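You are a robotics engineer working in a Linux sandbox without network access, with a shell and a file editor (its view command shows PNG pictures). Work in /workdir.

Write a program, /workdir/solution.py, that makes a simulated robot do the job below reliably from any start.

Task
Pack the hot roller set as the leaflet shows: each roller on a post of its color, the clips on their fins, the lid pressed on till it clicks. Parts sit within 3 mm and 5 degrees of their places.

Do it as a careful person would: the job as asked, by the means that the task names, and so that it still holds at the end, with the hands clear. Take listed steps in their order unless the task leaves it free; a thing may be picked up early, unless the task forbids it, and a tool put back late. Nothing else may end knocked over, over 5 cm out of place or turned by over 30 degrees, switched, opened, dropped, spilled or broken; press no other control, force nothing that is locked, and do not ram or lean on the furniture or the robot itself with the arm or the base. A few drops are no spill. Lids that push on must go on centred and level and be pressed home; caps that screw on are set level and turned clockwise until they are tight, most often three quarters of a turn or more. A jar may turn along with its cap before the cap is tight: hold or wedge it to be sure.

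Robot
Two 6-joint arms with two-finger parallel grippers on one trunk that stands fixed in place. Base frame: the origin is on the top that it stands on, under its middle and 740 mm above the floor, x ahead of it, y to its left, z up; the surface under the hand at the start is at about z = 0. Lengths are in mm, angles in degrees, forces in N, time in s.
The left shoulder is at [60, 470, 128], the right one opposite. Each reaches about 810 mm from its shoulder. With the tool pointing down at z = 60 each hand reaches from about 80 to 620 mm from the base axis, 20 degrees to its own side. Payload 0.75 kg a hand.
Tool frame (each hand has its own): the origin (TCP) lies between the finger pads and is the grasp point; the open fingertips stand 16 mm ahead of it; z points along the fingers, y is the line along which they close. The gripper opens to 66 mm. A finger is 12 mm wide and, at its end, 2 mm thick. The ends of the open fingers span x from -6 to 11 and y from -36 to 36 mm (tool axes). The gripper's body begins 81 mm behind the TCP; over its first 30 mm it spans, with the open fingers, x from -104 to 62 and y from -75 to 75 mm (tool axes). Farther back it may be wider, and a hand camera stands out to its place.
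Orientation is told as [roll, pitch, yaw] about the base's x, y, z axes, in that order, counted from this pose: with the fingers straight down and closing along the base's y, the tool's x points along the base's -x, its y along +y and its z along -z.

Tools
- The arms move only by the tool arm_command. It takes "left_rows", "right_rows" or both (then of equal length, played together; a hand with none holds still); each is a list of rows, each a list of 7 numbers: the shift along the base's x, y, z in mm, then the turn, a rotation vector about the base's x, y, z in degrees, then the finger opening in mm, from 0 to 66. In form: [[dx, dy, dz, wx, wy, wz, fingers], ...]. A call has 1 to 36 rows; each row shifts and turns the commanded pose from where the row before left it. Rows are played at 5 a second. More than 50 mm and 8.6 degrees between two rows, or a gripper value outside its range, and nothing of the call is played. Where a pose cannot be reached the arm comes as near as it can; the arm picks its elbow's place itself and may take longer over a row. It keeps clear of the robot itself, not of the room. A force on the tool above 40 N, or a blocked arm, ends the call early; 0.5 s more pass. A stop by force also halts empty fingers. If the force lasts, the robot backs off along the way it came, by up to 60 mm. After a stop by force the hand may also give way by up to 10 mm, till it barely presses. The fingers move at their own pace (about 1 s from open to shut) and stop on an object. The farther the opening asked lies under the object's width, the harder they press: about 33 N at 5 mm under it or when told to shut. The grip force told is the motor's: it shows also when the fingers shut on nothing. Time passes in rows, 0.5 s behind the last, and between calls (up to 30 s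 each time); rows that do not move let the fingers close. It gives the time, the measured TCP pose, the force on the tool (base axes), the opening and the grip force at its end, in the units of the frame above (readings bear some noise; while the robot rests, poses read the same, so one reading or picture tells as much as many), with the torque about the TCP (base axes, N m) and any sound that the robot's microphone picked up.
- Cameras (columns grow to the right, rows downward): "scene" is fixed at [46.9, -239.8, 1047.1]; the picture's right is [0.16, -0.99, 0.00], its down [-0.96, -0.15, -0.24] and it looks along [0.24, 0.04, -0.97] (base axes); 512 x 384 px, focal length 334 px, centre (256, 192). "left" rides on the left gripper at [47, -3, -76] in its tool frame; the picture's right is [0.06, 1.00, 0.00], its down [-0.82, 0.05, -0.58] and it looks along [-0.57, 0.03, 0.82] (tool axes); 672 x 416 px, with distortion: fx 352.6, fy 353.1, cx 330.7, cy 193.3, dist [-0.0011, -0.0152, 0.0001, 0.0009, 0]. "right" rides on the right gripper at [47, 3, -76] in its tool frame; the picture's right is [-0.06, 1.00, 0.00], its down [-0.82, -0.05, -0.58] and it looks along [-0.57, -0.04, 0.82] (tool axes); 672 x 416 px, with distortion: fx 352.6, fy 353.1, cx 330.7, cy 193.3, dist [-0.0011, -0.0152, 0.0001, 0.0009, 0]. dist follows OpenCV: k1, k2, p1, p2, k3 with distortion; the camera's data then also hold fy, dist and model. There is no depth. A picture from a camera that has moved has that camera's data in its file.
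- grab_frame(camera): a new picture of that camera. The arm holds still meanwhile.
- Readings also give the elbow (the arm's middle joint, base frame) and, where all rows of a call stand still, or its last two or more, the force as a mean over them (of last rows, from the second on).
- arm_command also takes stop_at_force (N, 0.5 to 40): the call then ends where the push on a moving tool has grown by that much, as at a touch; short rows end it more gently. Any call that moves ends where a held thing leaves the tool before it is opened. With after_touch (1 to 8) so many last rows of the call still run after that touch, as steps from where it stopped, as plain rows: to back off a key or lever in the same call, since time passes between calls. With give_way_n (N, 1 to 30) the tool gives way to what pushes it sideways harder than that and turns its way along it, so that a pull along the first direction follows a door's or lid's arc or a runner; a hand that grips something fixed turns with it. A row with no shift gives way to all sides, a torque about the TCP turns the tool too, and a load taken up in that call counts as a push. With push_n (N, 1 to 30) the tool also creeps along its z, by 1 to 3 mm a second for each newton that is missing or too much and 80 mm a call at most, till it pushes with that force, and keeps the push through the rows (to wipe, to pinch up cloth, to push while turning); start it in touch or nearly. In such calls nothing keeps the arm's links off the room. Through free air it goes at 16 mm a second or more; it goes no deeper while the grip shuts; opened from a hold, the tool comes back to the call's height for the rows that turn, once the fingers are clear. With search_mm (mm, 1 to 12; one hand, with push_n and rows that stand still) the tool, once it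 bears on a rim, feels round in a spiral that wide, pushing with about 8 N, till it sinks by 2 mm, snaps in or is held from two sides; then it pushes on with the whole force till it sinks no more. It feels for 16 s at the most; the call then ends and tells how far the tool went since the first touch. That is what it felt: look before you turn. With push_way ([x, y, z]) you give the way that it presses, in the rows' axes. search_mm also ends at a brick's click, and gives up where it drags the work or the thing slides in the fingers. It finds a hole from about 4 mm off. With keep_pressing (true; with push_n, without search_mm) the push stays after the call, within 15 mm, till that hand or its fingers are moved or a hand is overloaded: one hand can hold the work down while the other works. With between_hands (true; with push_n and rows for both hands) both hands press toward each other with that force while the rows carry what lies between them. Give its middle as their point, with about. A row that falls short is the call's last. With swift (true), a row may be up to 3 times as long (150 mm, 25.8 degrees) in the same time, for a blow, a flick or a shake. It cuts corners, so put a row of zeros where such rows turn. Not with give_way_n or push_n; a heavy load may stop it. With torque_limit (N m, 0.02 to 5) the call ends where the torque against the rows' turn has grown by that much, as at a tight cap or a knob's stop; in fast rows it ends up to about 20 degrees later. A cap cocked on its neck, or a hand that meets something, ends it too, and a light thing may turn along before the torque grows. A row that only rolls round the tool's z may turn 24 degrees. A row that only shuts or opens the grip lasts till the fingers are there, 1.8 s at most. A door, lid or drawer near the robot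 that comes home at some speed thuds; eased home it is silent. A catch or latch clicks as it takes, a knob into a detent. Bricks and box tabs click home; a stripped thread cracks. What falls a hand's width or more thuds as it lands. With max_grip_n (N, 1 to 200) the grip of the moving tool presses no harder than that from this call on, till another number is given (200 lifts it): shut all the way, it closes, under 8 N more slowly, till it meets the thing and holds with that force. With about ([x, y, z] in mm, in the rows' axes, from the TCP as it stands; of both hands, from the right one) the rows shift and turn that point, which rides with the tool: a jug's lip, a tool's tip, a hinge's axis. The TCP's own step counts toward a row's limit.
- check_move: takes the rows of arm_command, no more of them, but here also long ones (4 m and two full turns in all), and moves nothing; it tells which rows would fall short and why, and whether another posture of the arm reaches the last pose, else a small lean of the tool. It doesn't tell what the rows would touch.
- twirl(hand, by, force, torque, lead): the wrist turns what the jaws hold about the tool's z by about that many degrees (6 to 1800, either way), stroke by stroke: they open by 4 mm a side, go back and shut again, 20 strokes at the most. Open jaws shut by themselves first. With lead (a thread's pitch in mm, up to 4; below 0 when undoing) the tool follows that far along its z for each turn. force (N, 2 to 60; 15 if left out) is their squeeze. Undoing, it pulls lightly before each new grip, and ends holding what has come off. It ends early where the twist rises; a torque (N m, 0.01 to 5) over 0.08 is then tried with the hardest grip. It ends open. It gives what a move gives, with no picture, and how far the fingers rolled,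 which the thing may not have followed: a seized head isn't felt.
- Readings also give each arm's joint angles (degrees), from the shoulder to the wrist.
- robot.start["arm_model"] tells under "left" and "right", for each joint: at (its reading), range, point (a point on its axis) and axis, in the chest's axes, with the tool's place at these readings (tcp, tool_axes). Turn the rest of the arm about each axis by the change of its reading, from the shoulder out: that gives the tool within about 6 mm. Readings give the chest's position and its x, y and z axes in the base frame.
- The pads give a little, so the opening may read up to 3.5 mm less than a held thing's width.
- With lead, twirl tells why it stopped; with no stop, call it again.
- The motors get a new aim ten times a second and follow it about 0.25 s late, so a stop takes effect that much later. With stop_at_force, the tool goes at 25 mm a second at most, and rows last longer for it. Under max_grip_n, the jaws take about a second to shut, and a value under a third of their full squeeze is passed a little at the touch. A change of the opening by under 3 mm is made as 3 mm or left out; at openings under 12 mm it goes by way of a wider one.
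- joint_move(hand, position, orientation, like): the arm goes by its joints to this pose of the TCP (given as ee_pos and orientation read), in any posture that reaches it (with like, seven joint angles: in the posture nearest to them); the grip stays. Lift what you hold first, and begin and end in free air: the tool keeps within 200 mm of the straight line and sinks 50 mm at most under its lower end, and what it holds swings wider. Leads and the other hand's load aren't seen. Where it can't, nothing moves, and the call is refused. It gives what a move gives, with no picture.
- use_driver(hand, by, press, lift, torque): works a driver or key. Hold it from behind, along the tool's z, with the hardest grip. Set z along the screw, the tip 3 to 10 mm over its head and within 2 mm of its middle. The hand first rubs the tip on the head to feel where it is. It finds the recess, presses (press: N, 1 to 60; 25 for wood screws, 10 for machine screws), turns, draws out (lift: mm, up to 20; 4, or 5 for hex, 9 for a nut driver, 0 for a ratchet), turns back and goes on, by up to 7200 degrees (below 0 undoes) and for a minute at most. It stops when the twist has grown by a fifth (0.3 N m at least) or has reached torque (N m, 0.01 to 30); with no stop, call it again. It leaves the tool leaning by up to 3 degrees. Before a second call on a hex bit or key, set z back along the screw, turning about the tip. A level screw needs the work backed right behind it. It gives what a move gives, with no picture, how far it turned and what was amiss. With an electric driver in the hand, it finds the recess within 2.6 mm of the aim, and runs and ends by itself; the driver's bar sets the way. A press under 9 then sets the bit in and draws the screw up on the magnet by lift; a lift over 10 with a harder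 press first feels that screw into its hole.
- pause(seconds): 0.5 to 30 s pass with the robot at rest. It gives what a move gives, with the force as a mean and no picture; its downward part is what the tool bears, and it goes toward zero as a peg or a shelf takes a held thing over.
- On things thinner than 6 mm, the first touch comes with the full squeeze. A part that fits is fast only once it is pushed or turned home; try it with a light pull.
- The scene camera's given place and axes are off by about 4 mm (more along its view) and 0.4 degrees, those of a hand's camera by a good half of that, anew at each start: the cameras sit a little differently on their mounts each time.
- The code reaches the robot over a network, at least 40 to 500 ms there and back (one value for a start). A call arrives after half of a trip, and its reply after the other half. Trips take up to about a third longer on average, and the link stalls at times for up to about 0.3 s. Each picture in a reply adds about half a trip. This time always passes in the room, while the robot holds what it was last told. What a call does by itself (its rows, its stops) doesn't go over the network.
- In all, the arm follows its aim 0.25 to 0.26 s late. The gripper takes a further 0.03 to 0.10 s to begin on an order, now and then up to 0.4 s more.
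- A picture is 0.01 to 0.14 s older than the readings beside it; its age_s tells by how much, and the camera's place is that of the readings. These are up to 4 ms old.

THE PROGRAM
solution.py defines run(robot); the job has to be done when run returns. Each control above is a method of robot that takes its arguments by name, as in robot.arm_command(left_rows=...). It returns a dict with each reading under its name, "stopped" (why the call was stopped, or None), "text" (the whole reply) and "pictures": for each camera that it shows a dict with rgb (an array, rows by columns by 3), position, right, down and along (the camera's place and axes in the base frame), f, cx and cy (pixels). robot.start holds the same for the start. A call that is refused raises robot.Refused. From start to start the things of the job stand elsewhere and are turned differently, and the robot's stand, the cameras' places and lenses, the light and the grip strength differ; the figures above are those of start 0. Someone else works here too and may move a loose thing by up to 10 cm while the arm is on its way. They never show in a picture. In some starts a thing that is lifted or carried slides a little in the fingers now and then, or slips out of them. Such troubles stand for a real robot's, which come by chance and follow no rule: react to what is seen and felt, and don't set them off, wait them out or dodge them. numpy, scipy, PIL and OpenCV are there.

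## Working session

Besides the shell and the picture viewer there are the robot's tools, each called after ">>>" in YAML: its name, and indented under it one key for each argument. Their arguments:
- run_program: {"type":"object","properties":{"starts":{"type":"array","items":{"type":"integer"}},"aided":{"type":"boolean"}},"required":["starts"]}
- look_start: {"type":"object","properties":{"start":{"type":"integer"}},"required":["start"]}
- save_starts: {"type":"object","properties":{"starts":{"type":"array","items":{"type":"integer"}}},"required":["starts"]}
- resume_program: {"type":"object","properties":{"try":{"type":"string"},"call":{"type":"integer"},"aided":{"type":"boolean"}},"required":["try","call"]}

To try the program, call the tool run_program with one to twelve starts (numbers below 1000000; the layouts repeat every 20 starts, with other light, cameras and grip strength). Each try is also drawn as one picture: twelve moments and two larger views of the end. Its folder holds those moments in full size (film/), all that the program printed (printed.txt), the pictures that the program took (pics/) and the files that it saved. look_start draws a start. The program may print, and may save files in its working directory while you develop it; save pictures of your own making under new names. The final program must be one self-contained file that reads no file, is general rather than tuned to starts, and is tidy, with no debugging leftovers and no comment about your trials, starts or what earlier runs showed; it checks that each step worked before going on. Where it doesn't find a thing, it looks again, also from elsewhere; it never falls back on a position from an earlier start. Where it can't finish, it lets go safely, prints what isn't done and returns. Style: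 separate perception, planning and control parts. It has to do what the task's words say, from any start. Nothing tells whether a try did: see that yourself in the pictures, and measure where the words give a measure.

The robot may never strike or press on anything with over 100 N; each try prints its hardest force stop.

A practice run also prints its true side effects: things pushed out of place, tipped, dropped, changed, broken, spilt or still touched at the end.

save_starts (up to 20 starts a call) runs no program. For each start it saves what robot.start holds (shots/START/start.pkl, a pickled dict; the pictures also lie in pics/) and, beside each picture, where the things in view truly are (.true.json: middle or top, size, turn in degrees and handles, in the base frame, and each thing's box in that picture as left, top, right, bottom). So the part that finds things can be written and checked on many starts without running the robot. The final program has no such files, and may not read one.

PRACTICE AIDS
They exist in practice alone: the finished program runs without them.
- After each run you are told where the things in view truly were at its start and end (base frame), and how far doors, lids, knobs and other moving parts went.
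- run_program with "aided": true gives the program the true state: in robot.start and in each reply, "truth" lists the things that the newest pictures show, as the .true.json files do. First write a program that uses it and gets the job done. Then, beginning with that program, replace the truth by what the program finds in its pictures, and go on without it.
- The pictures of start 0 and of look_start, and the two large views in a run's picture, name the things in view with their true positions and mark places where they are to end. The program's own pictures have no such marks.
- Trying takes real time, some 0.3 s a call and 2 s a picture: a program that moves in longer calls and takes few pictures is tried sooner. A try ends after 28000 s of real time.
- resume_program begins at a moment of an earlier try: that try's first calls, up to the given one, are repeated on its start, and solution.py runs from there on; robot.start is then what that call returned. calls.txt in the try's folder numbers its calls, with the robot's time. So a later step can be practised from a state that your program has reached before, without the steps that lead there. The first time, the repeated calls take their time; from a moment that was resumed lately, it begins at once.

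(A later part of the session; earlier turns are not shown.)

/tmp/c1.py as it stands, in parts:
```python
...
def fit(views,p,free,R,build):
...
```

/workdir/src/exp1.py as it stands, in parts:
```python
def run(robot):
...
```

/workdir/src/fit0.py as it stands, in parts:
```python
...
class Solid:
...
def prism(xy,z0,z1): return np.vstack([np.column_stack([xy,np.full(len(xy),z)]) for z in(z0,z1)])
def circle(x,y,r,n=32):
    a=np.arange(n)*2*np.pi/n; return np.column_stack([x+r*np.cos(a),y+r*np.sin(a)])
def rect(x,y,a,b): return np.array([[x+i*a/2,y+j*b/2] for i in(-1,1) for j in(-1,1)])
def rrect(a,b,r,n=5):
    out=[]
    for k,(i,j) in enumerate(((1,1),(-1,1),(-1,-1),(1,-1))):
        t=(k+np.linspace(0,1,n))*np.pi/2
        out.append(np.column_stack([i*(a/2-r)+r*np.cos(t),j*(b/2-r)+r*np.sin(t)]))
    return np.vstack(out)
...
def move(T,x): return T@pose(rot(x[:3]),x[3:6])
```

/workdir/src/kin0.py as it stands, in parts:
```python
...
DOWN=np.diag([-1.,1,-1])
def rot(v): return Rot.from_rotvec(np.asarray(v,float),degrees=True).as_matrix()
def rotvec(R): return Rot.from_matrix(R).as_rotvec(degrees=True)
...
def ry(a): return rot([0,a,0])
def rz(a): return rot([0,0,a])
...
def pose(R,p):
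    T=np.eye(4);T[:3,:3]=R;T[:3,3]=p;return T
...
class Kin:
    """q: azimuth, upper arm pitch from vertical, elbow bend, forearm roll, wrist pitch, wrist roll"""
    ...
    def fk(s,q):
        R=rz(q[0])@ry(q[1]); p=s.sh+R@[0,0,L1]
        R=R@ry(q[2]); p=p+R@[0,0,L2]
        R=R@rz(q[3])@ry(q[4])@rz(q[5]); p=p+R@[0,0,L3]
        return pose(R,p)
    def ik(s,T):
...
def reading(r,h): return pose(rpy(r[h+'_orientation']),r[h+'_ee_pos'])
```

View /tmp/a.png

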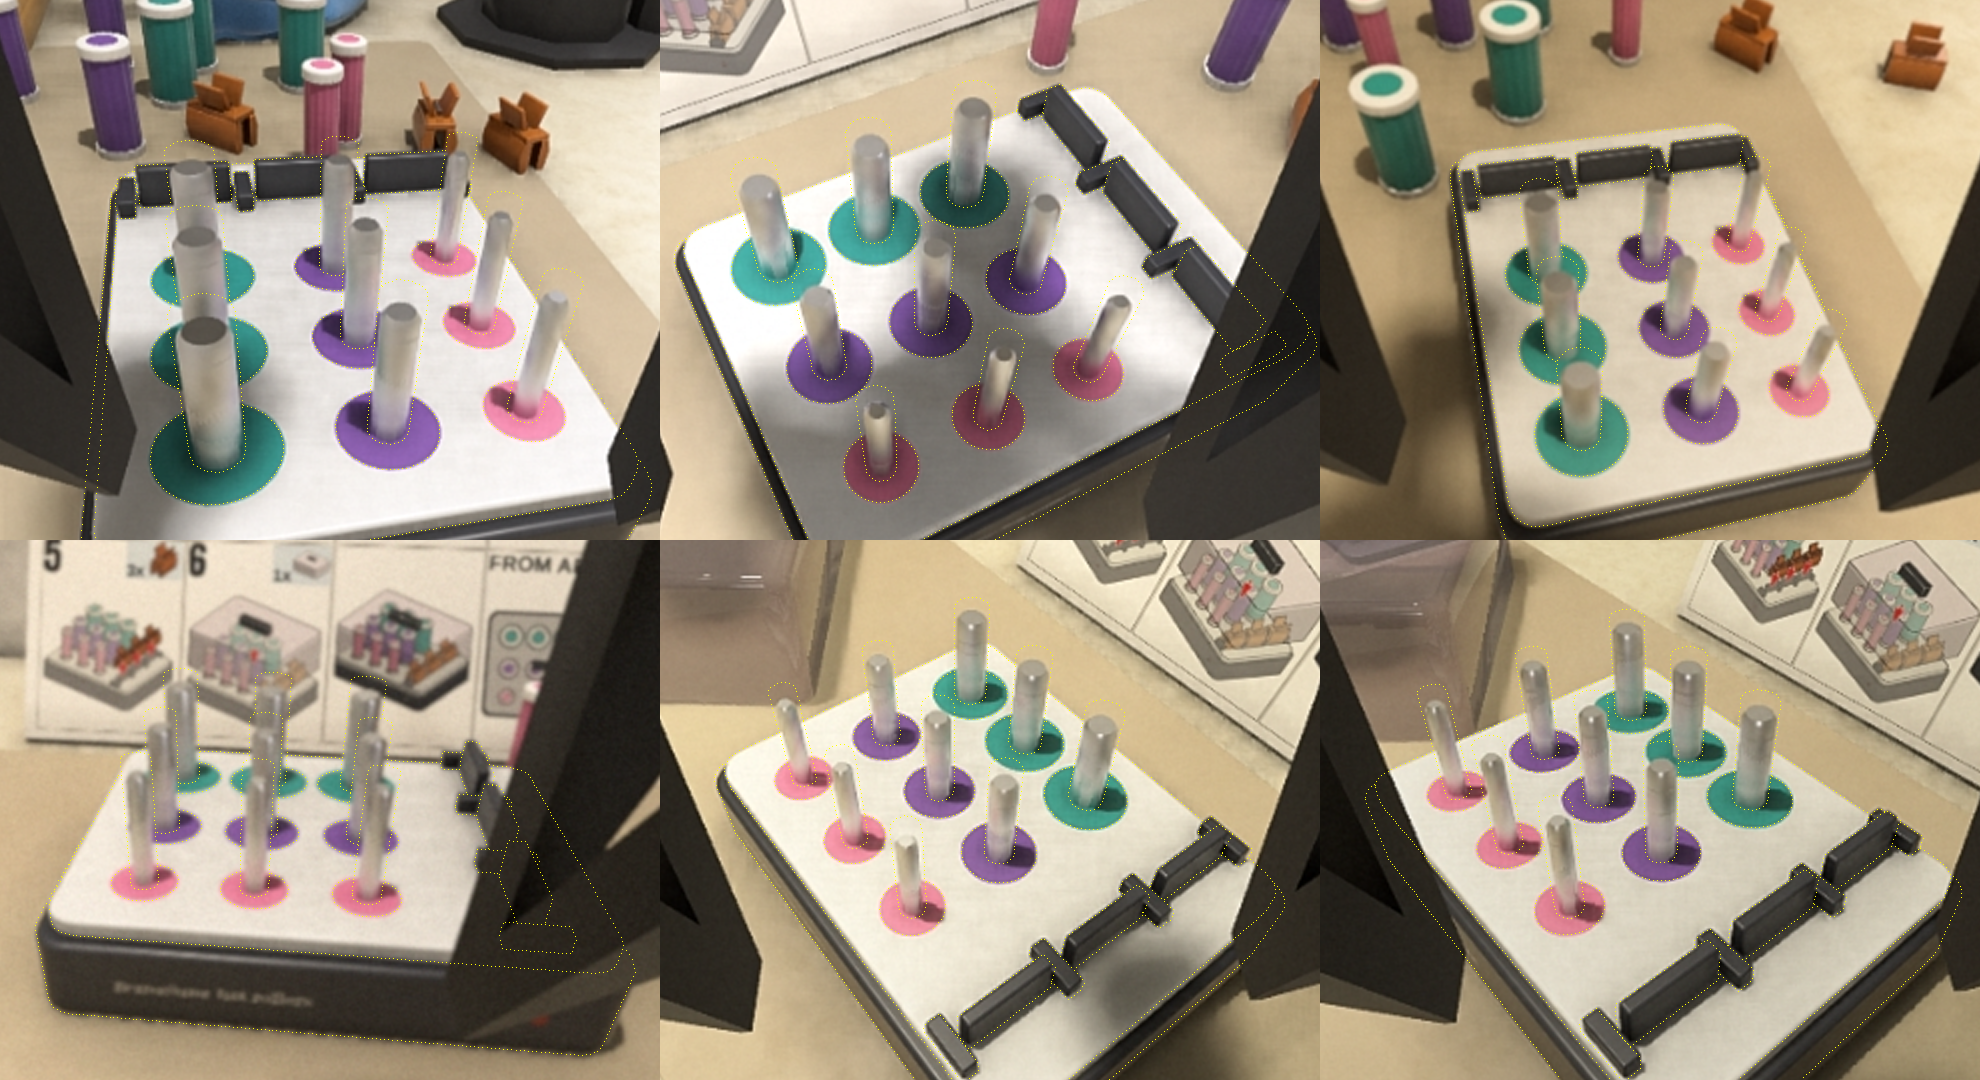

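```bash
cd /workdir; cat > /tmp/c3.py <<'E'
exec(open('/tmp/c1.py').read().split("if __name__")[0])
p,Cs=pickle.load(open('/tmp/c2.pkl','rb'))
for v,C in zip(views,Cs): v.C=C
p.update(qa=7,qb=5.5,qc=4,fp=48,fx=0)
def build(p):
    so=[]
    for x,r,c,pr,pp in((p['xa'],p['ra'],'teal',p['qa'],p['pa']),(p['xb'],p['rb'],'purple',p['qb'],p['pb']),(p['xc'],p['rc'],'pink',p['qc'],p['pc'])):
        for y in(p['y0']-pp,p['y0'],p['y0']+pp):
            so+=[Solid(prism(circle(x,y,r),45,45.2),c),Solid(np.vstack([prism(circle(x,y,pr,20),45,86),prism(circle(x,y,pr-1.5,20),89,90)]),'steel')]
    so.append(Solid(prism(rrect(p['dw'],p['dl'],p['dr']),p['hb'],45),'white'))
    so.append(Solid(prism(rrect(p['bw'],p['bl'],p['br']),p['z0'],p['hb']),'dark'))
    for i in(-1,0,1): so.append(Solid(prism(rect(p['fx']+i*p['fp'],p['fy'],p['fl'],p['ft']),45,45+p['fh']),'dark'))
    for i in(-1.5,-.5,.5,1.5): so.append(Solid(prism(rect(p['fx']+i*p['fp'],p['fy'],p['dt'],p['dlen']),45,45+p['dh']),'dark'))
    return so
fr=[k for k in p if k not in('bl',)]
for R in(4,4,3,3,3,3,3,3,3,2.5,2.5,2,2): fit(views,p,fr,R,build) 
pickle.dump((p,[v.C for v in views]),open('/tmp/c3.pkl','wb'))
for v in views:
    C=v.C.copy(); C[:3,3]+=[358,v.y0,6]; h=v.l[1]; Tt=reading(v.l[3],h); X=np.linalg.inv(Tt)@v.T
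    Tr=C@np.linalg.inv(X); k=Kin(h); q=k.ik(Tt); qt=k.ik(Tr)
    Rq=rz(q[0])
    print(v.run[-1],h[0],q.round(),'dq',qt-q if qt is not None else None,'dp',Rq.T@(Tr[:3,3]-Tt[:3,3]),'dr',Rq.T@rotvec(Tr[:3,:3]@Tt[:3,:3].T))
E
time python3 /tmp/c3.py | tail -57 | sed 's/  */ /g'
```

```text
2 0.235 0.42 {'xa': 44.9, 'xb': -5.67, 'xc': -50.18, 'y0': 27.81, 'pa': 42.52, 'pb': 42.47, 'pc': 42.47, 'ra': 18.79, 'rb': 15.87, 'rc': 12.97, 'dw': 154.84, 'dl': 205.01, 'dr': 11.32, 'hb': 37.61, 'z0': 3.18, 'bw': 164.67, 'br': 12.67, 'fy': -70.26, 'fp': 48.52, 'fl': 37.3, 'ft': 5.13, 'fh': 17.32, 'dt': 6.56, 'dlen': 21.51, 'dh': 7.31, 'fx': 0.39, 'qa': 7.13, 'qb': 5.55, 'qc': 3.92}
3 l [-43. 32. 66. -13. 77. 66.] dq [ 0.58 0.42 -0.75 -1.83 0.93 0.26] dp [ 0.7 -1.43 1.78] dr [-1.83 0.51 0.38]
3 l [-43. 32. 67. -13. 77. 58.] dq [ 0.57 0.52 -0.9 -1.78 0.94 0.2 ] dp [ 1.34 -1.34 1.75] dr [-1.78 0.49 0.44]
3 l [-81. 26. 70. 17. 79. -75.] dq [ 0.9 0.29 -0.65 -1.39 1.29 0.48] dp [-2.69 2.66 -0.27] dr [-1.31 0.99 0.94]
3 l [-58. 32. 63. 0. 79. -9.] dq [ 0.71 0.62 -0.84 -1.33 0.65 0.29] dp [ 1.41 1.47 -0.73] dr [-1.3 0.42 0.53]
3 l [-63. 36. 49. -3. 100. -34.] dq [ 0.72 0.46 -0.6 -1.17 0.74 0.48] dp [-0.04 1.83 -0.2 ] dr [-1.21 0.55 0.1 ]
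3 l [-62. 37. 44. -1. 102. -14.] dq [ 0.74 0.94 -1.64 -1.35 1.42 0.43] dp [0.93 1.55 0.9 ] dr [-1.35 0.7 0.04]
3 l [-66. 39. 46. 2. 91. -47.] dq [ 0.88 0.79 -1.43 -1.34 1.47 0.54] dp [-0.02 3.05 0.33] dr [-1.31 0.84 0.26]
3 l [-55. 25. 65. -1. 91. 3.] dq [ 0.78 0.5 -0.72 -1.51 0.69 0.5 ] dp [0.83 0.58 0.21] dr [-1.52 0.45 0.27]
3 l [-62. 35. 43. -3. 108. -19.] dq [ 0.72 0.75 -1.23 -1.32 1.16 0.42] dp [0.43 1.34 0.66] dr [-1.32 0.65 -0.06]
3 l [-61. 26. 69. -1. 84. -15.] dq [ 0.76 0.5 -0.72 -1.35 0.78 0.38] dp [0.62 1.1 0.06] dr [-1.35 0.54 0.47]
3 l [-88. 25. 78. 24. 74. -84.] dq [ 0.88 0.21 -0.45 -1.35 1.15 0.38] dp [-3.49 2.82 -1.04] dr [-1.21 0.95 1.26]
3 l [-74. 29. 71. 13. 72. -55.] dq [ 0.91 0.46 -0.92 -1.43 1.29 0.48] dp [-1.22 3.13 -0.25] dr [-1.3 0.9 0.95]
3 l [-47. 26. 69. -5. 80. 37.] dq [ 0.62 0.61 -1.08 -1.59 1.08 0.27] dp [ 1.26 -0.61 1.33] dr [-1.57 0.57 0.38]
3 l [-41. 42. 47. -7. 90. 72.] dq [ 0.55 0.4 -0.78 -1.8 0.93 0.19] dp [-0.14 -1.38 1.34] dr [-1.8 0.51 0.19]
3 r [ 79. 32. 56. -10. 90. 80.] dq [-0.4 -1.06 1.04 1.5 -0.3 -2.46] dp [-3.9 1.89 2.3 ] dr [1.42 0.06 2.11]
3 r [71. 40. 44. -6. 93. 64.] dq [-0.49 -1.1 1.29 1.43 -0.6 -2.6 ] dp [-3.09 0.63 2.36] dr [ 1.29 -0.18 2.28]
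3 r [ 47. 25. 63. 3. 91. -33.] dq [-1.25 -0.75 0.62 1.84 -0.33 -3.25] dp [-1.86 -2.94 2.7 ] dr [ 1.76 -0.67 2.05]
3 r [ 46. 41. 41. 1. 100. -58.] dq [-1.37 -0.52 0.67 2.23 -0.59 -3.21] dp [-0.39 -4.15 1.27] dr [ 2.26 -0.56 2.13]
3 r [59. 15. 87. -3. 68. 14.] dq [-0.78 -1.09 1.2 1.39 -0.7 -2.69] dp [-3.83 -0.91 1.16] dr [ 0.92 -0.52 1.59]
3 r [65. 35. 57. -2. 87. 61.] dq [-0.52 -1.08 1.42 1.27 -0.78 -2.58] dp [-3.3 0.08 1.46] dr [ 1.22 -0.41 2.01]
3 r [ 87. 33. 67. -22. 78. 83.] dq [-0.13 -1.04 1.37 1.22 -0.59 -2.11] dp [-4.4 2.95 -0.14] dr [1.15 0.51 1.84]
3 r [ 68. 45. 30. 4. 107. 67.] dq [-0.45 -1.23 1.53 1.32 -0.69 -2.53] dp [-2.91 0.56 3.37] dr [ 1.39 -0.58 2.36]
3 r [62. 10. 87. -1. 74. 10.] dq [-0.67 -1.19 1.24 1.38 -0.71 -2.61] dp [-4.06 0.15 1.11] dr [ 0.91 -0.64 1.75]
3 r [53. 10. 84. 3. 76. -9.] dq [-1.62 -0.47 -0.5 2.18 1.28 -3.65] dp [-2.85 -3.36 5.83] dr [1.58 0.03 1.93]
3 r [57. 32. 60. 1. 88. -7.] dq [-0.98 -1.11 1.41 1.7 -1.02 -3.03] dp [-2.51 -1.92 1.71] dr [ 1.69 -0.83 1.95]
3 r [ 48. 33. 52. -0. 97. -63.] dq [-1.19 -0.55 0.53 1.93 -0.47 -3.1 ] dp [-0.72 -2.89 1.72] dr [ 2.01 -0.55 2.07]
3 r [ 56. 38. 40. 0. 109. -0.] dq [-1.12 -1.78 2.63 1.77 -1.8 -3.14] dp [-3.35 -3.04 1.16] dr [ 2.09 -1.03 2.32]
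3 r [57. 29. 71. -0. 76. 3.] dq [-1.02 -1.08 1.49 1.81 -1.19 -3.13] dp [-2.73 -2.03 0.81] dr [ 1.54 -0.81 1.77]
5 l [-40. 35. 44. 0. 105. 67.] dq [ 0.11 -0.58 1.53 -0.21 -0.53 0.4 ] dp [-3.09 0.19 -3.03] dr [-0.24 0.42 -0.32]
5 l [-52. 17. 79. -2. 85. 17.] dq [-0.49 0.07 0.64 0.1 -0.07 -0.4 ] dp [-2.32 -2.9 -3.75] dr [ 0.12 0.64 -0.1 ]
5 l [-45. 25. 64. -2. 92. 53.] dq [-0.12 -0.12 0.71 -0.05 0.01 0.12] dp [-2.63 -1.08 -2.72] dr [-0.05 0.58 -0.25]
5 l [-52. 25. 63. -0. 99. 22.] dq [-0.49 -0. 0.71 0.05 -0.04 -0.29] dp [-2.22 -3.25 -3.36] dr [ 0.09 0.66 -0.2 ]
5 l [-63. 34. 47. -4. 106. -33.] dq [-0.63 0.82 -0.33 0.2 0.51 -0.37] dp [ 0.4 -4.21 -4.61] dr [ 0.26 1.02 -0.27]
5 l [-49. 22. 69. -2. 89. 20.] dq [-0.49 0.12 0.43 0.17 0.13 -0.37] dp [-1.9 -2.95 -3.11] dr [ 0.17 0.69 -0.13]
5 l [-61. 36. 41. -6. 110. -41.] dq [-0.6 1.2 -1.09 0.15 1.01 -0.36] dp [ 1.21 -4.12 -3.92] dr [ 0.22 1.15 -0.31]
5 l [-48. 34. 45. 2. 110. 32.] dq [-0.19 -0.05 0.74 -0.1 -0.02 0.18] dp [-1.84 -1.75 -3.09] dr [-0.13 0.68 -0.38]
5 l [-44. 26. 58. 1. 101. 42.] dq [-0.18 -0.11 0.66 -0.06 0.08 0.14] dp [-2.41 -1.52 -2.39] dr [-0.07 0.63 -0.32]
5 l [-75. 16. 77. 9. 81. -52.] dq [-0.72 1.24 -0.65 0.29 0.91 -0.73] dp [ 1.36 -4.01 -5.34] dr [0.24 1.39 0.12]
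5 l [-66. 18. 79. 4. 76. -43.] dq [-0.58 0.95 -0.32 0.34 0.54 -0.62] dp [ 0.54 -2.99 -5.22] dr [0.28 1.12 0.03]
5 l [-67. 23. 73. 8. 78. -67.] dq [-0.34 1.19 -0.77 0.18 0.91 -0.35] dp [ 1.07 -1.92 -5.03] dr [0.17 1.28 0.11]
5 l [-46. 16. 75. -3. 90. 27.] dq [-0.37 -0.07 0.61 0.02 0.04 -0.19] dp [-2.48 -2.35 -2.68] dr [ 0.03 0.59 -0.17]
5 l [-62. 39. 52. -1. 90. -52.] dq [-0.28 1.23 -0.99 0.11 0.87 -0.2 ] dp [ 1.12 -2.04 -5.39] dr [ 0.12 1.12 -0.11]
5 r [62. 25. 61. 0. 92. 7.] dq [ 1.05 0.65 -0.24 -2.98 -0.78 1.19] dp [ 4.62 -2.38 -3.37] dr [-2.94 -0.42 -0.3 ]
5 r [ 43. 29. 63. 9. 83. -57.] dq [ 1.12 0.55 -0.29 -2.42 -0.39 1.23] dp [ 2.45 0.82 -3.79] dr [-2.3 0.01 -0.08]
5 r [ 51. 29. 61. 5. 87. -40.] dq [ 1.01 0.83 -0.89 -2.47 0.08 1.13] dp [ 3.6 -0.48 -2.32] dr [-2.42 0.06 -0.12]
5 r [61. 30. 66. 0. 80. 4.] dq [ 1.01 1.17 -1.28 -3.01 0.16 1.25] dp [ 5.37 -2.01 -2.41] dr [-2.91 -0.01 0.11]
5 r [72. 34. 56. -7. 85. 62.] dq [ 0.66 0.88 -0.71 -3.25 -0.16 0.86] dp [ 4.26 -5.44 -1.84] dr [-3.17 -0.13 -0.14]
5 r [66. 10. 96. -6. 56. 19.] dq [ 0.93 0.95 -0.65 -3.19 -0.36 1.29] dp [ 5.47 -2.42 -1.18] dr [-2.65 -0.22 0.63]
5 r [ 75. 55. 18. -5. 106. 78.] dq [ 0.63 1.29 -1.76 -3.22 0.56 0.58] dp [ 2.69 -4.67 -2.11] dr [-3.05 0.01 -0.97]
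5 r [ 50. 41. 50. 4. 87. -41.] dq [ 1.04 1.1 -1.34 -2.47 0.23 1.17] dp [ 4.27 0.65 -3.12] dr [-2.43 0.04 -0.09]
5 r [ 75. 46. 41. -11. 90. 79.] dq [ 0.57 0.9 -1.01 -3.18 0.2 0.68] dp [ 3.3 -5.49 -0.44] dr [-3.15 -0.08 -0.29]
5 r [ 77. 14. 89. -13. 63. 41.] dq [ 0.74 0.81 -0.6 -3.05 -0.17 0.95] dp [ 4.97 -3.79 0.12] dr [-2.73 -0.18 0.58]
5 r [62. 16. 80. -2. 74. 11.] dq [ 0.93 0.82 -0.61 -2.95 -0.34 1.1 ] dp [ 4.8 -3.03 -1.7 ] dr [-2.74 -0.22 0.16]
5 r [ 41. 32. 64. 15. 76. -59.] dq [ 1.12 0.78 -0.7 -2.34 -0.14 1.26] dp [ 2.61 1.92 -4.51] dr [-2.15 0.21 0.11]
5 r [ 63. 39. 39. 2. 106. 28.] dq [ 0.89 0.51 -0.04 -3.1 -0.93 0.94] dp [ 4.28 -3.03 -4.27] dr [-3.09 -0.49 -0.71]
5 r [62. 21. 74. -0. 78. 12.] dq [ 0.95 0.86 -0.59 -3.04 -0.47 1.14] dp [ 4.96 -3.09 -2.73] dr [-2.89 -0.26 0.14]
real	0m23.317s
user	0m28.892s
sys	0m0.348s
```

```bash
cd /workdir; cat > /tmp/c4.py <<'E'
exec(open('/tmp/c1.py').read().split("for v in views:\n    L=")[0])
p,Cs=pickle.load(open('/tmp/c3.pkl','rb'))
for v,C in zip(views,Cs):
    v.C=C.copy(); v.C[:3,3]+=[358,v.y0,6]; h=v.h=v.l[1]; Tt=reading(v.l[3],h); v.X=np.linalg.inv(Tt)@v.T; v.q=Kin(h).ik(Tt); v.qc=Kin(h).ik(v.l[2])
for run in('005_start3','005_start5'):
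  for h in('left','right'):
    V=[v for v in views if v.run==run and v.h==h]; k=Kin(h)
    def res(x,pr=True):
        o=[]
        for v in V:
            q=v.q+x[:6]; s2=np.sin(np.radians(q[1]+q[2])); s1=np.sin(np.radians(q[1]))
            q[1]+=x[12]*(s1+.45*s2); q[2]+=x[13]*s2
            T=pose(rot(x[14:17]),x[17:20])@k.fk(q)@move(v.X,x[6:12]); D=np.linalg.inv(v.C)@T
            # error of the case point as seen from the camera
            c=np.array([358,v.y0+20,60,1]); e=(np.linalg.inv(T)@c-np.linalg.inv(v.C)@c)[:3]
            o.append(np.r_[rotvec(D[:3,:3]),e])
        o=np.array(o)
        return np.r_[(o/[.2,.2,.1,.3,.3,.7]).ravel(),x/sig] if pr else o
    for name,sig in(('q only',[2]*6+[.01]*6+[.01]*2+[.001]*3+[.5]*3),('q+cam',[2]*6+[.2]*3+[1.5]*3+[.01]*2+[.001]*3+[.5]*3),('q+cam+flex',[2]*6+[.2]*3+[1.5]*3+[1]*2+[.001]*3+[.5]*3),('+base',[2]*6+[.2]*3+[1.5]*3+[1]*2+[.3]*3+[2]*3)):
        sig=np.array(sig); x=least_squares(res,np.zeros(20),loss='soft_l1').x; o=res(x,False)
        print(run[-1],h,name,'rms',np.sqrt((o**2).mean(0)),'' if name!='q+cam+flex' else x[:14])
    if h=='right' and run[-1]=='3': print(np.hstack([o,[v.q-v.qc for v in V]]))
print(V[0].X)
print([v for v in views if v.h=='left'][0].X)
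E
python3 /tmp/c4.py | sed 's/  */ /g'
```

```text
3 left q only rms [0.18 0.19 0.04 0.64 0.35 1.48] 
3 left q+cam rms [0.09 0.07 0.04 0.22 0.2 0.41] 
3 left q+cam+flex rms [0.09 0.06 0.04 0.22 0.17 0.42] [ 0.7 0.37 0.17 -1.62 0.95 0.34 -0.25 0.14 0.1 0.15 2.03 1.22 -0.15 -0.54]
3 left +base rms [0.09 0.06 0.03 0.18 0.18 0.43] 
3 right q only rms [0.33 0.2 0.14 0.47 0.29 1.41] 
3 right q+cam rms [0.27 0.14 0.09 0.28 0.15 0.98] 
3 right q+cam+flex rms [0.26 0.14 0.09 0.28 0.14 0.99] [-0.65 -0.19 0.49 1.57 -0.37 -2.67 -0.32 0.06 0.04 -1.85 -0.81 -3.03 -0.02 -0.16]
3 right +base rms [0.24 0.13 0.09 0.26 0.15 0.96] 
[[-0.18 -0.02 -0. -0.48 0.02 -0.49 0.21 -0.39 0.75 -0.43 0.01 -0.13]
 [-0.08 -0.04 0.07 0.49 0.29 -0.11 0.31 -0.87 1.87 -0.8 -1.1 0.08]
 [-0.04 0.03 0.02 0.13 0.06 -0.86 -0.33 2.02 -0.55 0.68 -0.11 -0.33]
 [ 0.22 -0.04 -0.14 -0.21 0.02 0.22 -0.18 0.59 -0.72 1.03 1.16 -0.09]
 [ 0.09 0.18 0.08 -0.43 0.05 0.19 -0.79 1.4 -0.56 0.61 0.34 -1.3 ]
 [ 0.09 0.02 0.06 -0.17 0.16 0.86 -0.07 -0.82 1.29 -0.6 -0.72 -0.06]
 [ 0.05 -0.1 0.02 0.26 -0.11 -0.18 0.16 1.56 -0.64 -0.35 0.42 -0.14]
 [-0. 0.08 0.01 0.02 -0.27 -0.47 0.39 -0.12 -0.26 -0.7 0.31 0.25]
 [ 0.13 0.19 0.1 0.16 -0.18 -0.26 -0.02 1.15 -0.62 0.44 0.47 -0.27]
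 [-0.72 -0.32 -0.24 0.09 -0.03 -3.05 -0.56 -0.51 0.56 0.9 0.12 -1.09]
 [ 0.12 0.02 0.02 0.15 0.15 0.42 -0.53 -0.34 0.21 0.94 -0.01 -0.61]
 [-0. 0.13 -0.01 0.03 -0.09 -0.01 -0.12 1.04 -1.69 1.02 1.68 -0.15]
 [ 0.34 -0.13 -0.07 -0.2 -0.2 0.44 -0.54 0.38 -0.68 0.5 0.48 -0.63]
 [ 0.17 -0.1 -0.06 -0.03 0.09 1.1 -0.52 1.98 -1.08 0.76 0.75 -0.81]]
5 left q only rms [0.1 0.45 0.07 0.47 0.51 1.28] 
5 left q+cam rms [0.18 0.12 0.03 0.23 0.34 0.55] 
5 left q+cam+flex rms [0.18 0.12 0.03 0.24 0.33 0.57] [ 0.19 0.66 0.23 -0.44 0.38 0.41 -0.07 0.48 0.27 -3.54 -0.99 -0.46 -0.12 -0.29]
5 left +base rms [0.05 0.11 0.02 0.17 0.18 0.34] 
5 right q only rms [0.19 0.09 0.06 0.65 0.28 1.88] 
5 right q+cam rms [0.15 0.09 0.07 0.2 0.25 0.43] 
5 right q+cam+flex rms [0.15 0.09 0.07 0.19 0.22 0.47] [ 0.79 0.53 0.26 -2.69 -0.11 0.93 -0.45 -0.05 -0.03 0.76 1.77 2.32 -0.22 -0.24]
5 right +base rms [0.13 0.08 0.05 0.12 0.15 0.45] 
[[ -0.06 -0.82 -0.57 47.52]
 [ 1. -0.05 -0.03 2.88]
 [ 0. -0.58 0.82 -75.62]
 [ 0. 0. 0. 1. ]]
[[ 0.06 -0.82 -0.57 47.16]
 [ 1. 0.05 0.03 -2.42]
 [ 0. -0.57 0.82 -76.63]
 [ 0. 0. 0. 1. ]]
```

```bash
cd /workdir; cat > src/exp2.py <<'E'
def run(robot):
    st=robot.start
    log=[('start',st)]
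    K={h:Kin(h) for h in('left','right')}
    cmd={h:reading(st,h) for h in K}
    y0=[t for t in st['truth'] if t['name']=='hot roller case'][0]['centre'][1]
    def go(h,T,w=66,pic=None,tag='',still=0):
        q=K[h].ik(T)
        if q is None or q[2]<12 or q[4]>124: 
            print('skip',tag,q); return None
        d=T[:3,3]-cmd[h][:3,3]; rv=rotvec(T[:3,:3]@cmd[h][:3,:3].T)
        n=int(max(1,np.ceil(np.linalg.norm(d)/45),np.ceil(np.linalg.norm(rv)/8.4)))
        rows=[list(d/n)+list(rv/n)+[w]]*n+[[0]*6+[w]]*still
        r=robot.arm_command(**{h+'_rows':rows})
        cmd[h]=T
        g=robot.grab_frame(camera=pic) if pic else None
        r.pop('truth',None)
        log.append((tag,h,T,r,g))
        return r
    def look(c,dist,az,el):
        R=rz(az)@ry(-(el-35))@DOWN
        along=R@np.array([-.57,0,.82])
        return pose(R,np.array(c)-dist*along-R@np.array([47,0,-76.]))
    if y0==-30:
        for az,el,d in((10,35,260),(55,30,220),(95,50,260),(60,60,240)): go('left',look([358,y0+20,50],d,-az,el),pic='left',tag='cal',still=1)
        lid=[t for t in st['truth'] if t['name']=='roller case lid'][0]['centre']
        for az,el,d in((0,35,330),(-45,55,300),(-90,35,330),(-30,20,260),(-30,35,200)): go('left',look(lid,d,az,el),pic='left',tag='lid',still=1)
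        go('left',pose(DOWN,[300,300,250]))
        for az,el,d in((10,35,260),(55,30,220),(95,50,260),(60,60,240)): go('right',look([358,y0+20,50],d,az,el),pic='right',tag='cal',still=1)
        go('right',pose(DOWN,[300,-150,200]))
        for w in(44,22,0): go('right',cmd['right'],w=w,pic='right',tag='fing',still=3)
        go('right',cmd['right'],w=66,pic='right',tag='fing',still=4)
        go('left',look([300,-150,270],330,-70,90),pic='left',tag='side',still=1)
        for a in(45,90): 
            go('right',pose(rz(a)@DOWN,[300,-150,200]),pic='left',tag='side',still=1)
        go('right',cmd['right'],w=22,pic='left',tag='side',still=3)
    else:
        go('left',pose(DOWN,[300,400,250]))
        for az,el,d in((10,35,260),(55,30,220),(95,50,260),(60,60,240)): go('right',look([358,y0+20,50],d,az,el),pic='right',tag='cal',still=1)
        c=[231,-195,29]
        for az,el,d in((37+90,55,150),(82,50,130),(37,55,140),(0,35,130),(-53,60,140)): go('right',look(c,d,az,el),pic='right',tag='clip',still=1)
        T=pose(rz(55)@ry(-20)@DOWN,[380,0,200]); go('right',pose(DOWN,[250,-200,200])); go('right',T,tag='base')
        for k in range(5): go('right',T,tag='zero')
        for k in range(10):
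            T=T.copy();T[2,3]-=3; go('right',T,tag='down')
        for k in range(3): go('right',T,tag='zero',still=2)
        for k in range(10):
            T=T.copy();T[0,3]-=1; go('right',T,tag='back')
    pickle.dump(log,open('log.pkl','wb'))
E
cat src/kin0.py src/exp2.py > solution.py
```

```text
(no output)
```

>>> run_program:
  starts: [0,5]
  aided: true

```text
start 0: the program ran to its end; ended at 50 s after 44 calls; force stops 0; side effects: none; picture: runs/006_start0/film.png
truly, at the start (base frame, mm): large hot roller middle [302.0, -202.0, 41.0], turned 36.0 degrees; large hot roller middle [386.0, -261.0, 41.0], turned -48.0 degrees; large hot roller middle [475.0, -216.0, 41.0], turned -175.0 degrees; medium hot roller middle [517.0, -307.0, 42.0], turned -155.0 degrees; medium hot roller middle [423.0, -199.0, 41.0], turned 117.0 degrees; medium hot roller middle [305.0, -374.0, 42.0], turned -90.0 degrees; small hot roller middle [166.0, -366.0, 11.0], turned 87.0 degrees; small hot roller middle [358.0, -181.0, 41.0], turned -162.0 degrees; small hot roller middle [354.0, -372.0, 42.0], turned -34.0 degrees; roller clip middle [137.0, -191.0, 19.0], turned 25.0 degrees; roller clip middle [215.0, -242.0, 28.0], turned -25.0 degrees; roller clip middle [285.0, -321.0, 29.0], turned 23.0 degrees; roller case lid middle [352.0, 191.0, 59.0], turned 179.0 degrees; hot roller case middle [358.0, -30.0, 52.0], turned -90.0 degrees; roller board middle [358.0, -30.0, 5.0], turned -90.0 degrees; hot roller leaflet middle [636.0, -59.0, 133.0], turned -89.0 degrees
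truly, at the end (base frame, mm): large hot roller middle [302.0, -202.0, 41.0], turned 36.0 degrees; large hot roller middle [386.0, -261.0, 41.0], turned -48.0 degrees; large hot roller middle [475.0, -216.0, 41.0], turned -175.0 degrees; medium hot roller middle [517.0, -307.0, 42.0], turned -155.0 degrees; medium hot roller middle [423.0, -199.0, 41.0], turned 117.0 degrees; medium hot roller middle [305.0, -374.0, 42.0], turned -90.0 degrees; small hot roller middle [166.0, -366.0, 11.0], turned 87.0 degrees; small hot roller middle [358.0, -181.0, 41.0], turned -162.0 degrees; small hot roller middle [354.0, -372.0, 42.0], turned -34.0 degrees; roller clip middle [137.0, -191.0, 19.0], turned 25.0 degrees; roller clip middle [215.0, -242.0, 28.0], turned -25.0 degrees; roller clip middle [285.0, -321.0, 29.0], turned 23.0 degrees; roller case lid middle [352.0, 191.0, 59.0], turned 179.0 degrees; hot roller case middle [358.0, -30.0, 52.0], turned -90.0 degrees; roller board middle [358.0, -30.0, 5.0], turned -90.0 degrees; hot roller leaflet middle [636.0, -59.0, 133.0], turned -89.0 degrees

start 5: the program ran to its end; ended at 53 s after 49 calls; force stops 0; side effects: none; picture: runs/006_start5/film.png
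truly, at the start (base frame, mm): large hot roller middle [464.0, -113.0, 41.0], turned -42.0 degrees; large hot roller middle [373.0, -252.0, 42.0], turned -91.0 degrees; large hot roller middle [393.0, -164.0, 42.0], turned -94.0 degrees; medium hot roller middle [496.0, -252.0, 42.0], turned 64.0 degrees; medium hot roller middle [424.0, -243.0, 42.0], turned 179.0 degrees; medium hot roller middle [405.0, -331.0, 42.0], turned 86.0 degrees; small hot roller middle [361.0, -325.0, 42.0], turned 44.0 degrees; small hot roller middle [470.0, -198.0, 42.0], turned 168.0 degrees; small hot roller middle [314.0, -206.0, 42.0], turned 139.0 degrees; roller clip middle [112.0, -164.0, 19.0], turned 66.0 degrees; roller clip middle [231.0, -195.0, 29.0], turned 37.0 degrees; roller clip middle [290.0, -319.0, 29.0], turned -107.0 degrees; roller case lid middle [352.0, 303.0, 59.0], turned -128.0 degrees; hot roller case middle [358.0, 20.0, 53.0], turned -90.0 degrees; roller board middle [358.0, 20.0, 5.0], turned -90.0 degrees; blue guest towel middle [348.0, -502.0, 22.0], its own corners [[424.0, -600.0, 3.0], [329.0, -537.0, 3.0], [217.0, -539.0, 35.0], [402.0, -355.0, 13.0]], 30% lying open
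truly, at the end (base frame, mm): large hot roller middle [464.0, -113.0, 41.0], turned -42.0 degrees; large hot roller middle [393.0, -164.0, 42.0], turned -94.0 degrees; medium hot roller middle [496.0, -252.0, 42.0], turned 64.0 degrees; medium hot roller middle [424.0, -243.0, 42.0], turned 179.0 degrees; medium hot roller middle [405.0, -331.0, 42.0], turned 86.0 degrees; small hot roller middle [361.0, -325.0, 42.0], turned 44.0 degrees; small hot roller middle [470.0, -198.0, 42.0], turned 168.0 degrees; roller clip middle [112.0, -164.0, 19.0], turned 66.0 degrees; roller clip middle [231.0, -195.0, 29.0], turned 37.0 degrees; roller case lid middle [352.0, 303.0, 59.0], turned -128.0 degrees; hot roller case middle [358.0, 20.0, 53.0], turned -90.0 degrees; roller board middle [358.0, 20.0, 5.0], turned -90.0 degrees; hot roller leaflet middle [641.0, 9.0, 133.0], turned -89.0 degrees; lavender guest soap middle [417.0, 480.0, 19.0], turned -86.0 degrees; lavender guest soap middle [483.0, 480.0, 19.0], turned -93.0 degrees; bamboo drain grid middle [450.0, 578.0, 19.0], turned -2.0 degrees
```

```bash
cd /workdir; ls runs; python3 - <<'E'
import sys,glob; sys.path.insert(0,'/workdir/src')
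from kin0 import *
import cv2
np.set_printoptions(precision=2,suppress=True,linewidth=220)
log=pickle.load(open(glob.glob('/workdir/runs/006_start5/log.pkl')[0],'rb')); k=Kin('right')
for l in log[1:]:
    if l[0] in('base','zero','down','back'): print(l[0],np.array(l[3]['right_ee_pos'])-l[2][:3,3],k.ik(reading(l[3],'right'))-k.ik(l[2]),l[3]['right_ft_force'],l[3]['time'])
log0=pickle.load(open('/workdir/runs/006_start0/log.pkl','rb'))
ims=[list(l[4]['pictures'].values())[0]['rgb'][::-1,::-1] for l in log0[1:] if l[0] in('fing','side','lid')]
ims+=[ims[0]*0]*3
cv2.imwrite('/tmp/a.png',np.vstack([np.hstack(ims[i:i+3]) for i in range(1,13,3)])[...,::-1])
E
```

```text
002_start1
003_start0
004_start0
005_start3
005_start5
006_start0
006_start5
base [-4.3 -6.7 -4.1] [-0.17 -1.76  3.6   0.45 -1.35  0.1 ] [-2.7, -4.8, -2.2] 27.5
zero [-3.5 -5.3 -2.9] [-0.21 -1.5   2.98  0.59 -1.19 -0.07] [-4.0, -4.7, -2.3] 28.4
zero [-3.3 -5.2 -2.7] [-0.22 -1.44  2.85  0.6  -1.12 -0.08] [-3.6, -4.2, -1.4] 29.3
zero [-3.2 -5.1 -2.6] [-0.23 -1.4   2.77  0.6  -1.07 -0.08] [-2.8, -4.2, -1.7] 30.1
zero [-3.1 -5.  -2.5] [-0.22 -1.36  2.69  0.56 -1.03  0.03] [-2.4, -4.2, -2.1] 31.0
zero [-3.  -5.  -2.5] [-0.23 -1.35  2.66  0.56 -1.02  0.02] [-1.8, -3.8, -1.2] 31.9
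down [-2.8 -4.4 -2.1] [-0.21 -0.99  1.94  0.56 -0.46  0.04] [-2.1, -3.5, -1.2] 32.7
down [-1.8 -3.  -1.9] [-0.21 -0.61  1.29  0.56 -0.29  0.03] [-1.4, -2.7, -0.2] 33.5
down [-1.  -1.6  1.4] [-0.19 -0.57  0.7   0.55 -0.24  0.04] [0.3, 0.2, 1.5] 34.4
down [-0.5 -1.1  2.4] [-0.21 -0.46  0.35  0.55 -0.1   0.02] [0.0, 0.6, 1.8] 35.3
down [-0.3 -0.4  2.4] [-0.18 -0.28  0.05  0.55  0.02  0.04] [0.7, 0.8, 1.1] 36.2
down [-0.4 -0.8 -0.1] [-0.2  -0.15  0.25  0.56 -0.01  0.02] [1.5, 1.7, 2.0] 37.0
down [-0.1  0.   1.7] [-0.17 -0.18  0.02  0.55 -0.05  0.04] [1.0, 1.7, 1.5] 37.9
down [-0.1 -0.2  1.5] [-0.2  -0.14 -0.03  0.6   0.06 -0.1 ] [0.9, 1.3, 2.0] 38.7
down [-0.3 -0.4 -0.2] [-0.2  -0.05  0.1   0.6   0.04 -0.1 ] [0.3, 0.8, 1.2] 39.5
down [-0.4 -0.5 -1.5] [-0.19 -0.    0.24  0.6  -0.05 -0.11] [1.1, 2.3, 1.8] 40.4
zero [-0.4 -0.6 -2. ] [-0.2  -0.02  0.37  0.61 -0.16 -0.12] [1.8, 1.8, 0.9] 41.7
zero [-0.7 -0.7 -2.4] [-0.18 -0.    0.39  0.6  -0.1  -0.09] [1.2, 0.2, 2.1] 43.0
zero [-0.7 -0.8 -2.8] [-0.19 -0.02  0.5   0.6  -0.19 -0.1 ] [0.2, 0.2, 1.0] 44.2
back [ 0.1 -0.8 -2.8] [-0.26  0.09  0.32  0.63 -0.12 -0.18] [1.5, 2.5, 1.3] 45.1
back [ 0.  -0.9 -5.6] [-0.26  0.31  0.42  0.64 -0.14 -0.18] [1.5, 1.8, 1.0] 46.0
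back [ 0.6 -0.9 -6. ] [-0.32  0.39  0.36  0.66 -0.16 -0.25] [2.2, 2.4, 0.1] 46.8
back [ -0.6  -1.3 -10.2] [-0.26  0.49  0.91  0.72 -0.42 -0.12] [1.7, 2.8, 1.2] 47.7
back [  0.3  -1.3 -10.4] [-0.35  0.62  0.74  0.75 -0.38 -0.21] [2.1, 2.9, 1.4] 48.6
back [  0.1  -1.  -10.7] [-0.31  0.73  0.59  0.75 -0.24 -0.17] [1.7, 2.6, 1.6] 49.7
back [ -0.2  -0.2 -11.7] [-0.25  0.94  0.42  0.76 -0.17 -0.21] [3.7, 3.7, 1.2] 50.5
back [  0.7  -0.3 -11.8] [-0.34  1.04  0.27  0.8  -0.13 -0.31] [3.5, 2.7, 1.0] 51.4
back [  0.4   0.2 -12.8] [-0.28  1.18  0.2   0.78 -0.1  -0.25] [3.2, 3.8, 0.8] 52.3
back [ -0.2  -0.6 -15.6] [-0.24  1.29  0.47  0.68 -0.08 -0.17] [2.8, 4.8, 1.5] 53.1
```

View /tmp/a.png

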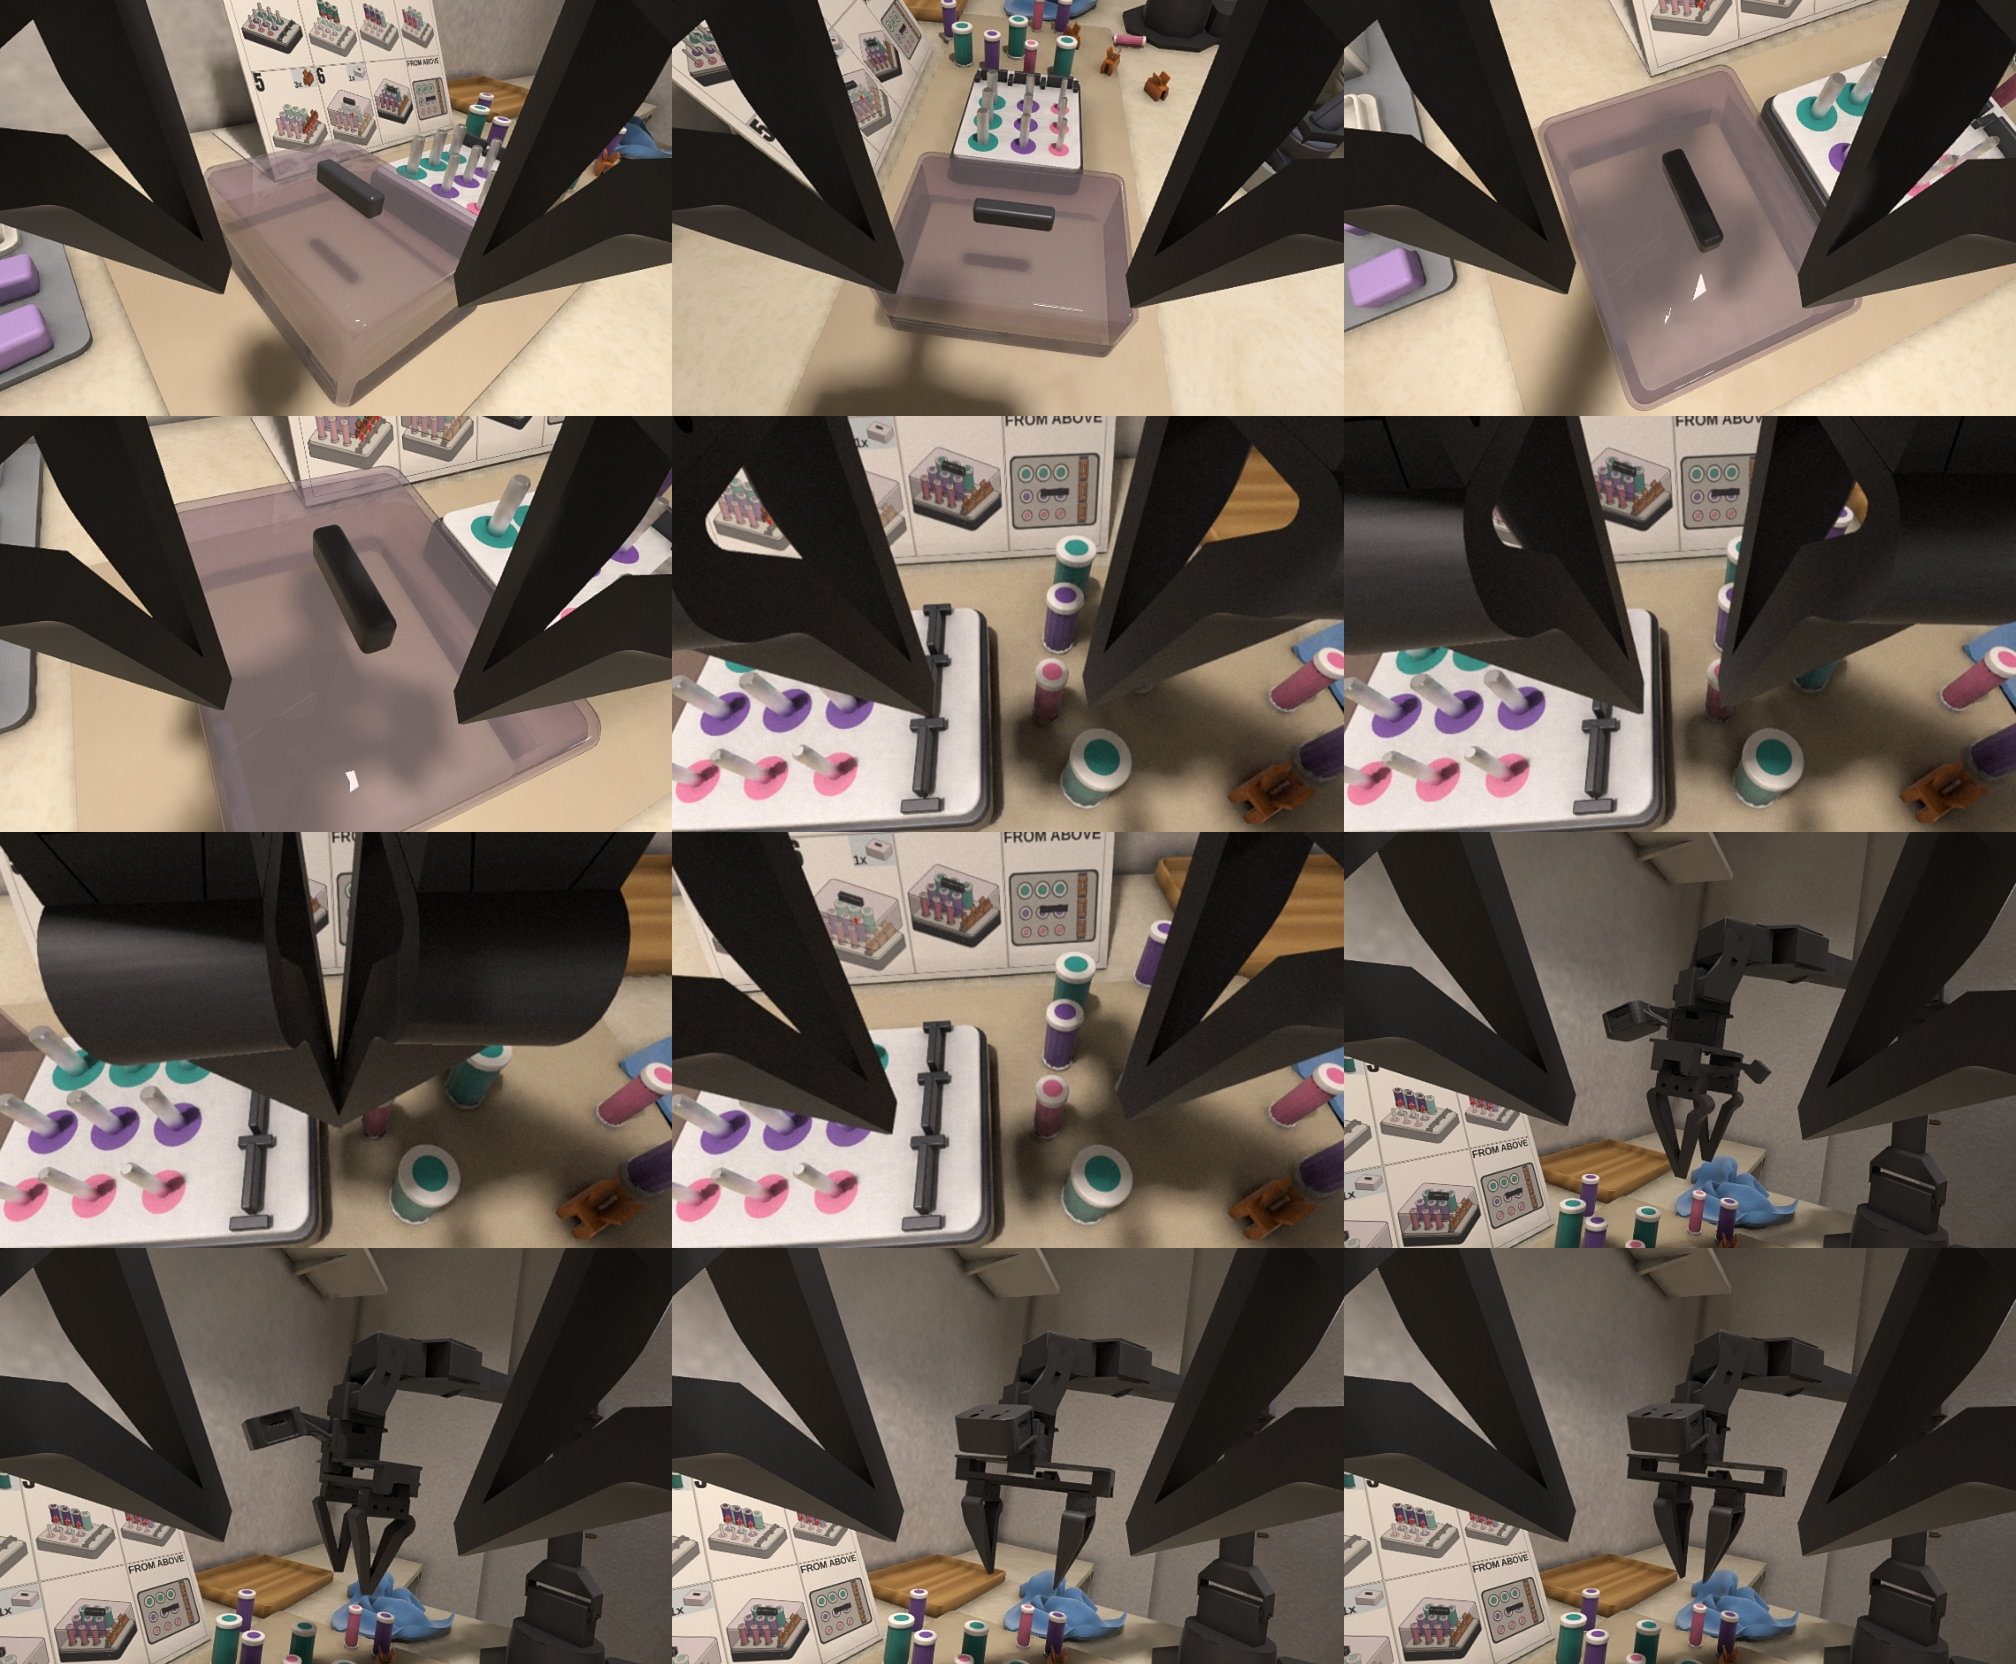

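```bash
cd /workdir; cat > /tmp/f1.py <<'E'
import sys,glob; sys.path.insert(0,'/workdir/src')
from kin0 import *
import matplotlib; matplotlib.use('Agg'); import matplotlib.pyplot as plt
def jac(k,q):
    T=k.fk(q); J=np.zeros((6,6))
    for j in range(6):
        U=k.fk(q+np.eye(6)[j]*.01); J[:3,j]=(U[:3,3]-T[:3,3])/1000/np.radians(.01); J[3:,j]=rotvec(U[:3,:3]@T[:3,:3].T)/.01
    return J
fig,ax=plt.subplots(4,6,figsize=(20,11))
for r_,(run,h) in enumerate((('005_start3','left'),('005_start3','right'),('006_start5','right'),('005_start5','right'))):
    log=pickle.load(open(f'/workdir/runs/{run}/log.pkl','rb')); k=Kin(h); D=[];prev=None
    for l in log[1:]:
        if l[1]!=h: continue
        q=k.ik(reading(l[3],h)); e=q-k.ik(l[2]); tau=jac(k,q).T@np.r_[l[3][h+'_ft_force'],l[3][h+'_moment']]
        D.append(np.r_[e,tau,q-prev if prev is not None else q*0,l[0][:2]=='hy' or l[0] in('down','back','zero')]); prev=q
    D=np.array(D)
    for j in range(6):
        ax[r_,j].scatter(D[:,j],D[:,6+j],c=np.clip(D[:,12+j],-.3,.3),cmap='coolwarm',s=np.where(D[:,18],8,40),vmin=-.3,vmax=.3); ax[r_,j].grid(); ax[r_,j].set_title(f'{run} {h} j{j}')
plt.tight_layout(); plt.savefig('/tmp/a.png',dpi=85)
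E
python3 /tmp/f1.py
```

```text
Traceback (most recent call last):
  File "/tmp/f1.py", line 3, in <module>
    import matplotlib; matplotlib.use('Agg'); import matplotlib.pyplot as plt
    ^^^^^^^^^^^^^^^^^
ModuleNotFoundError: No module named 'matplotlib'
```

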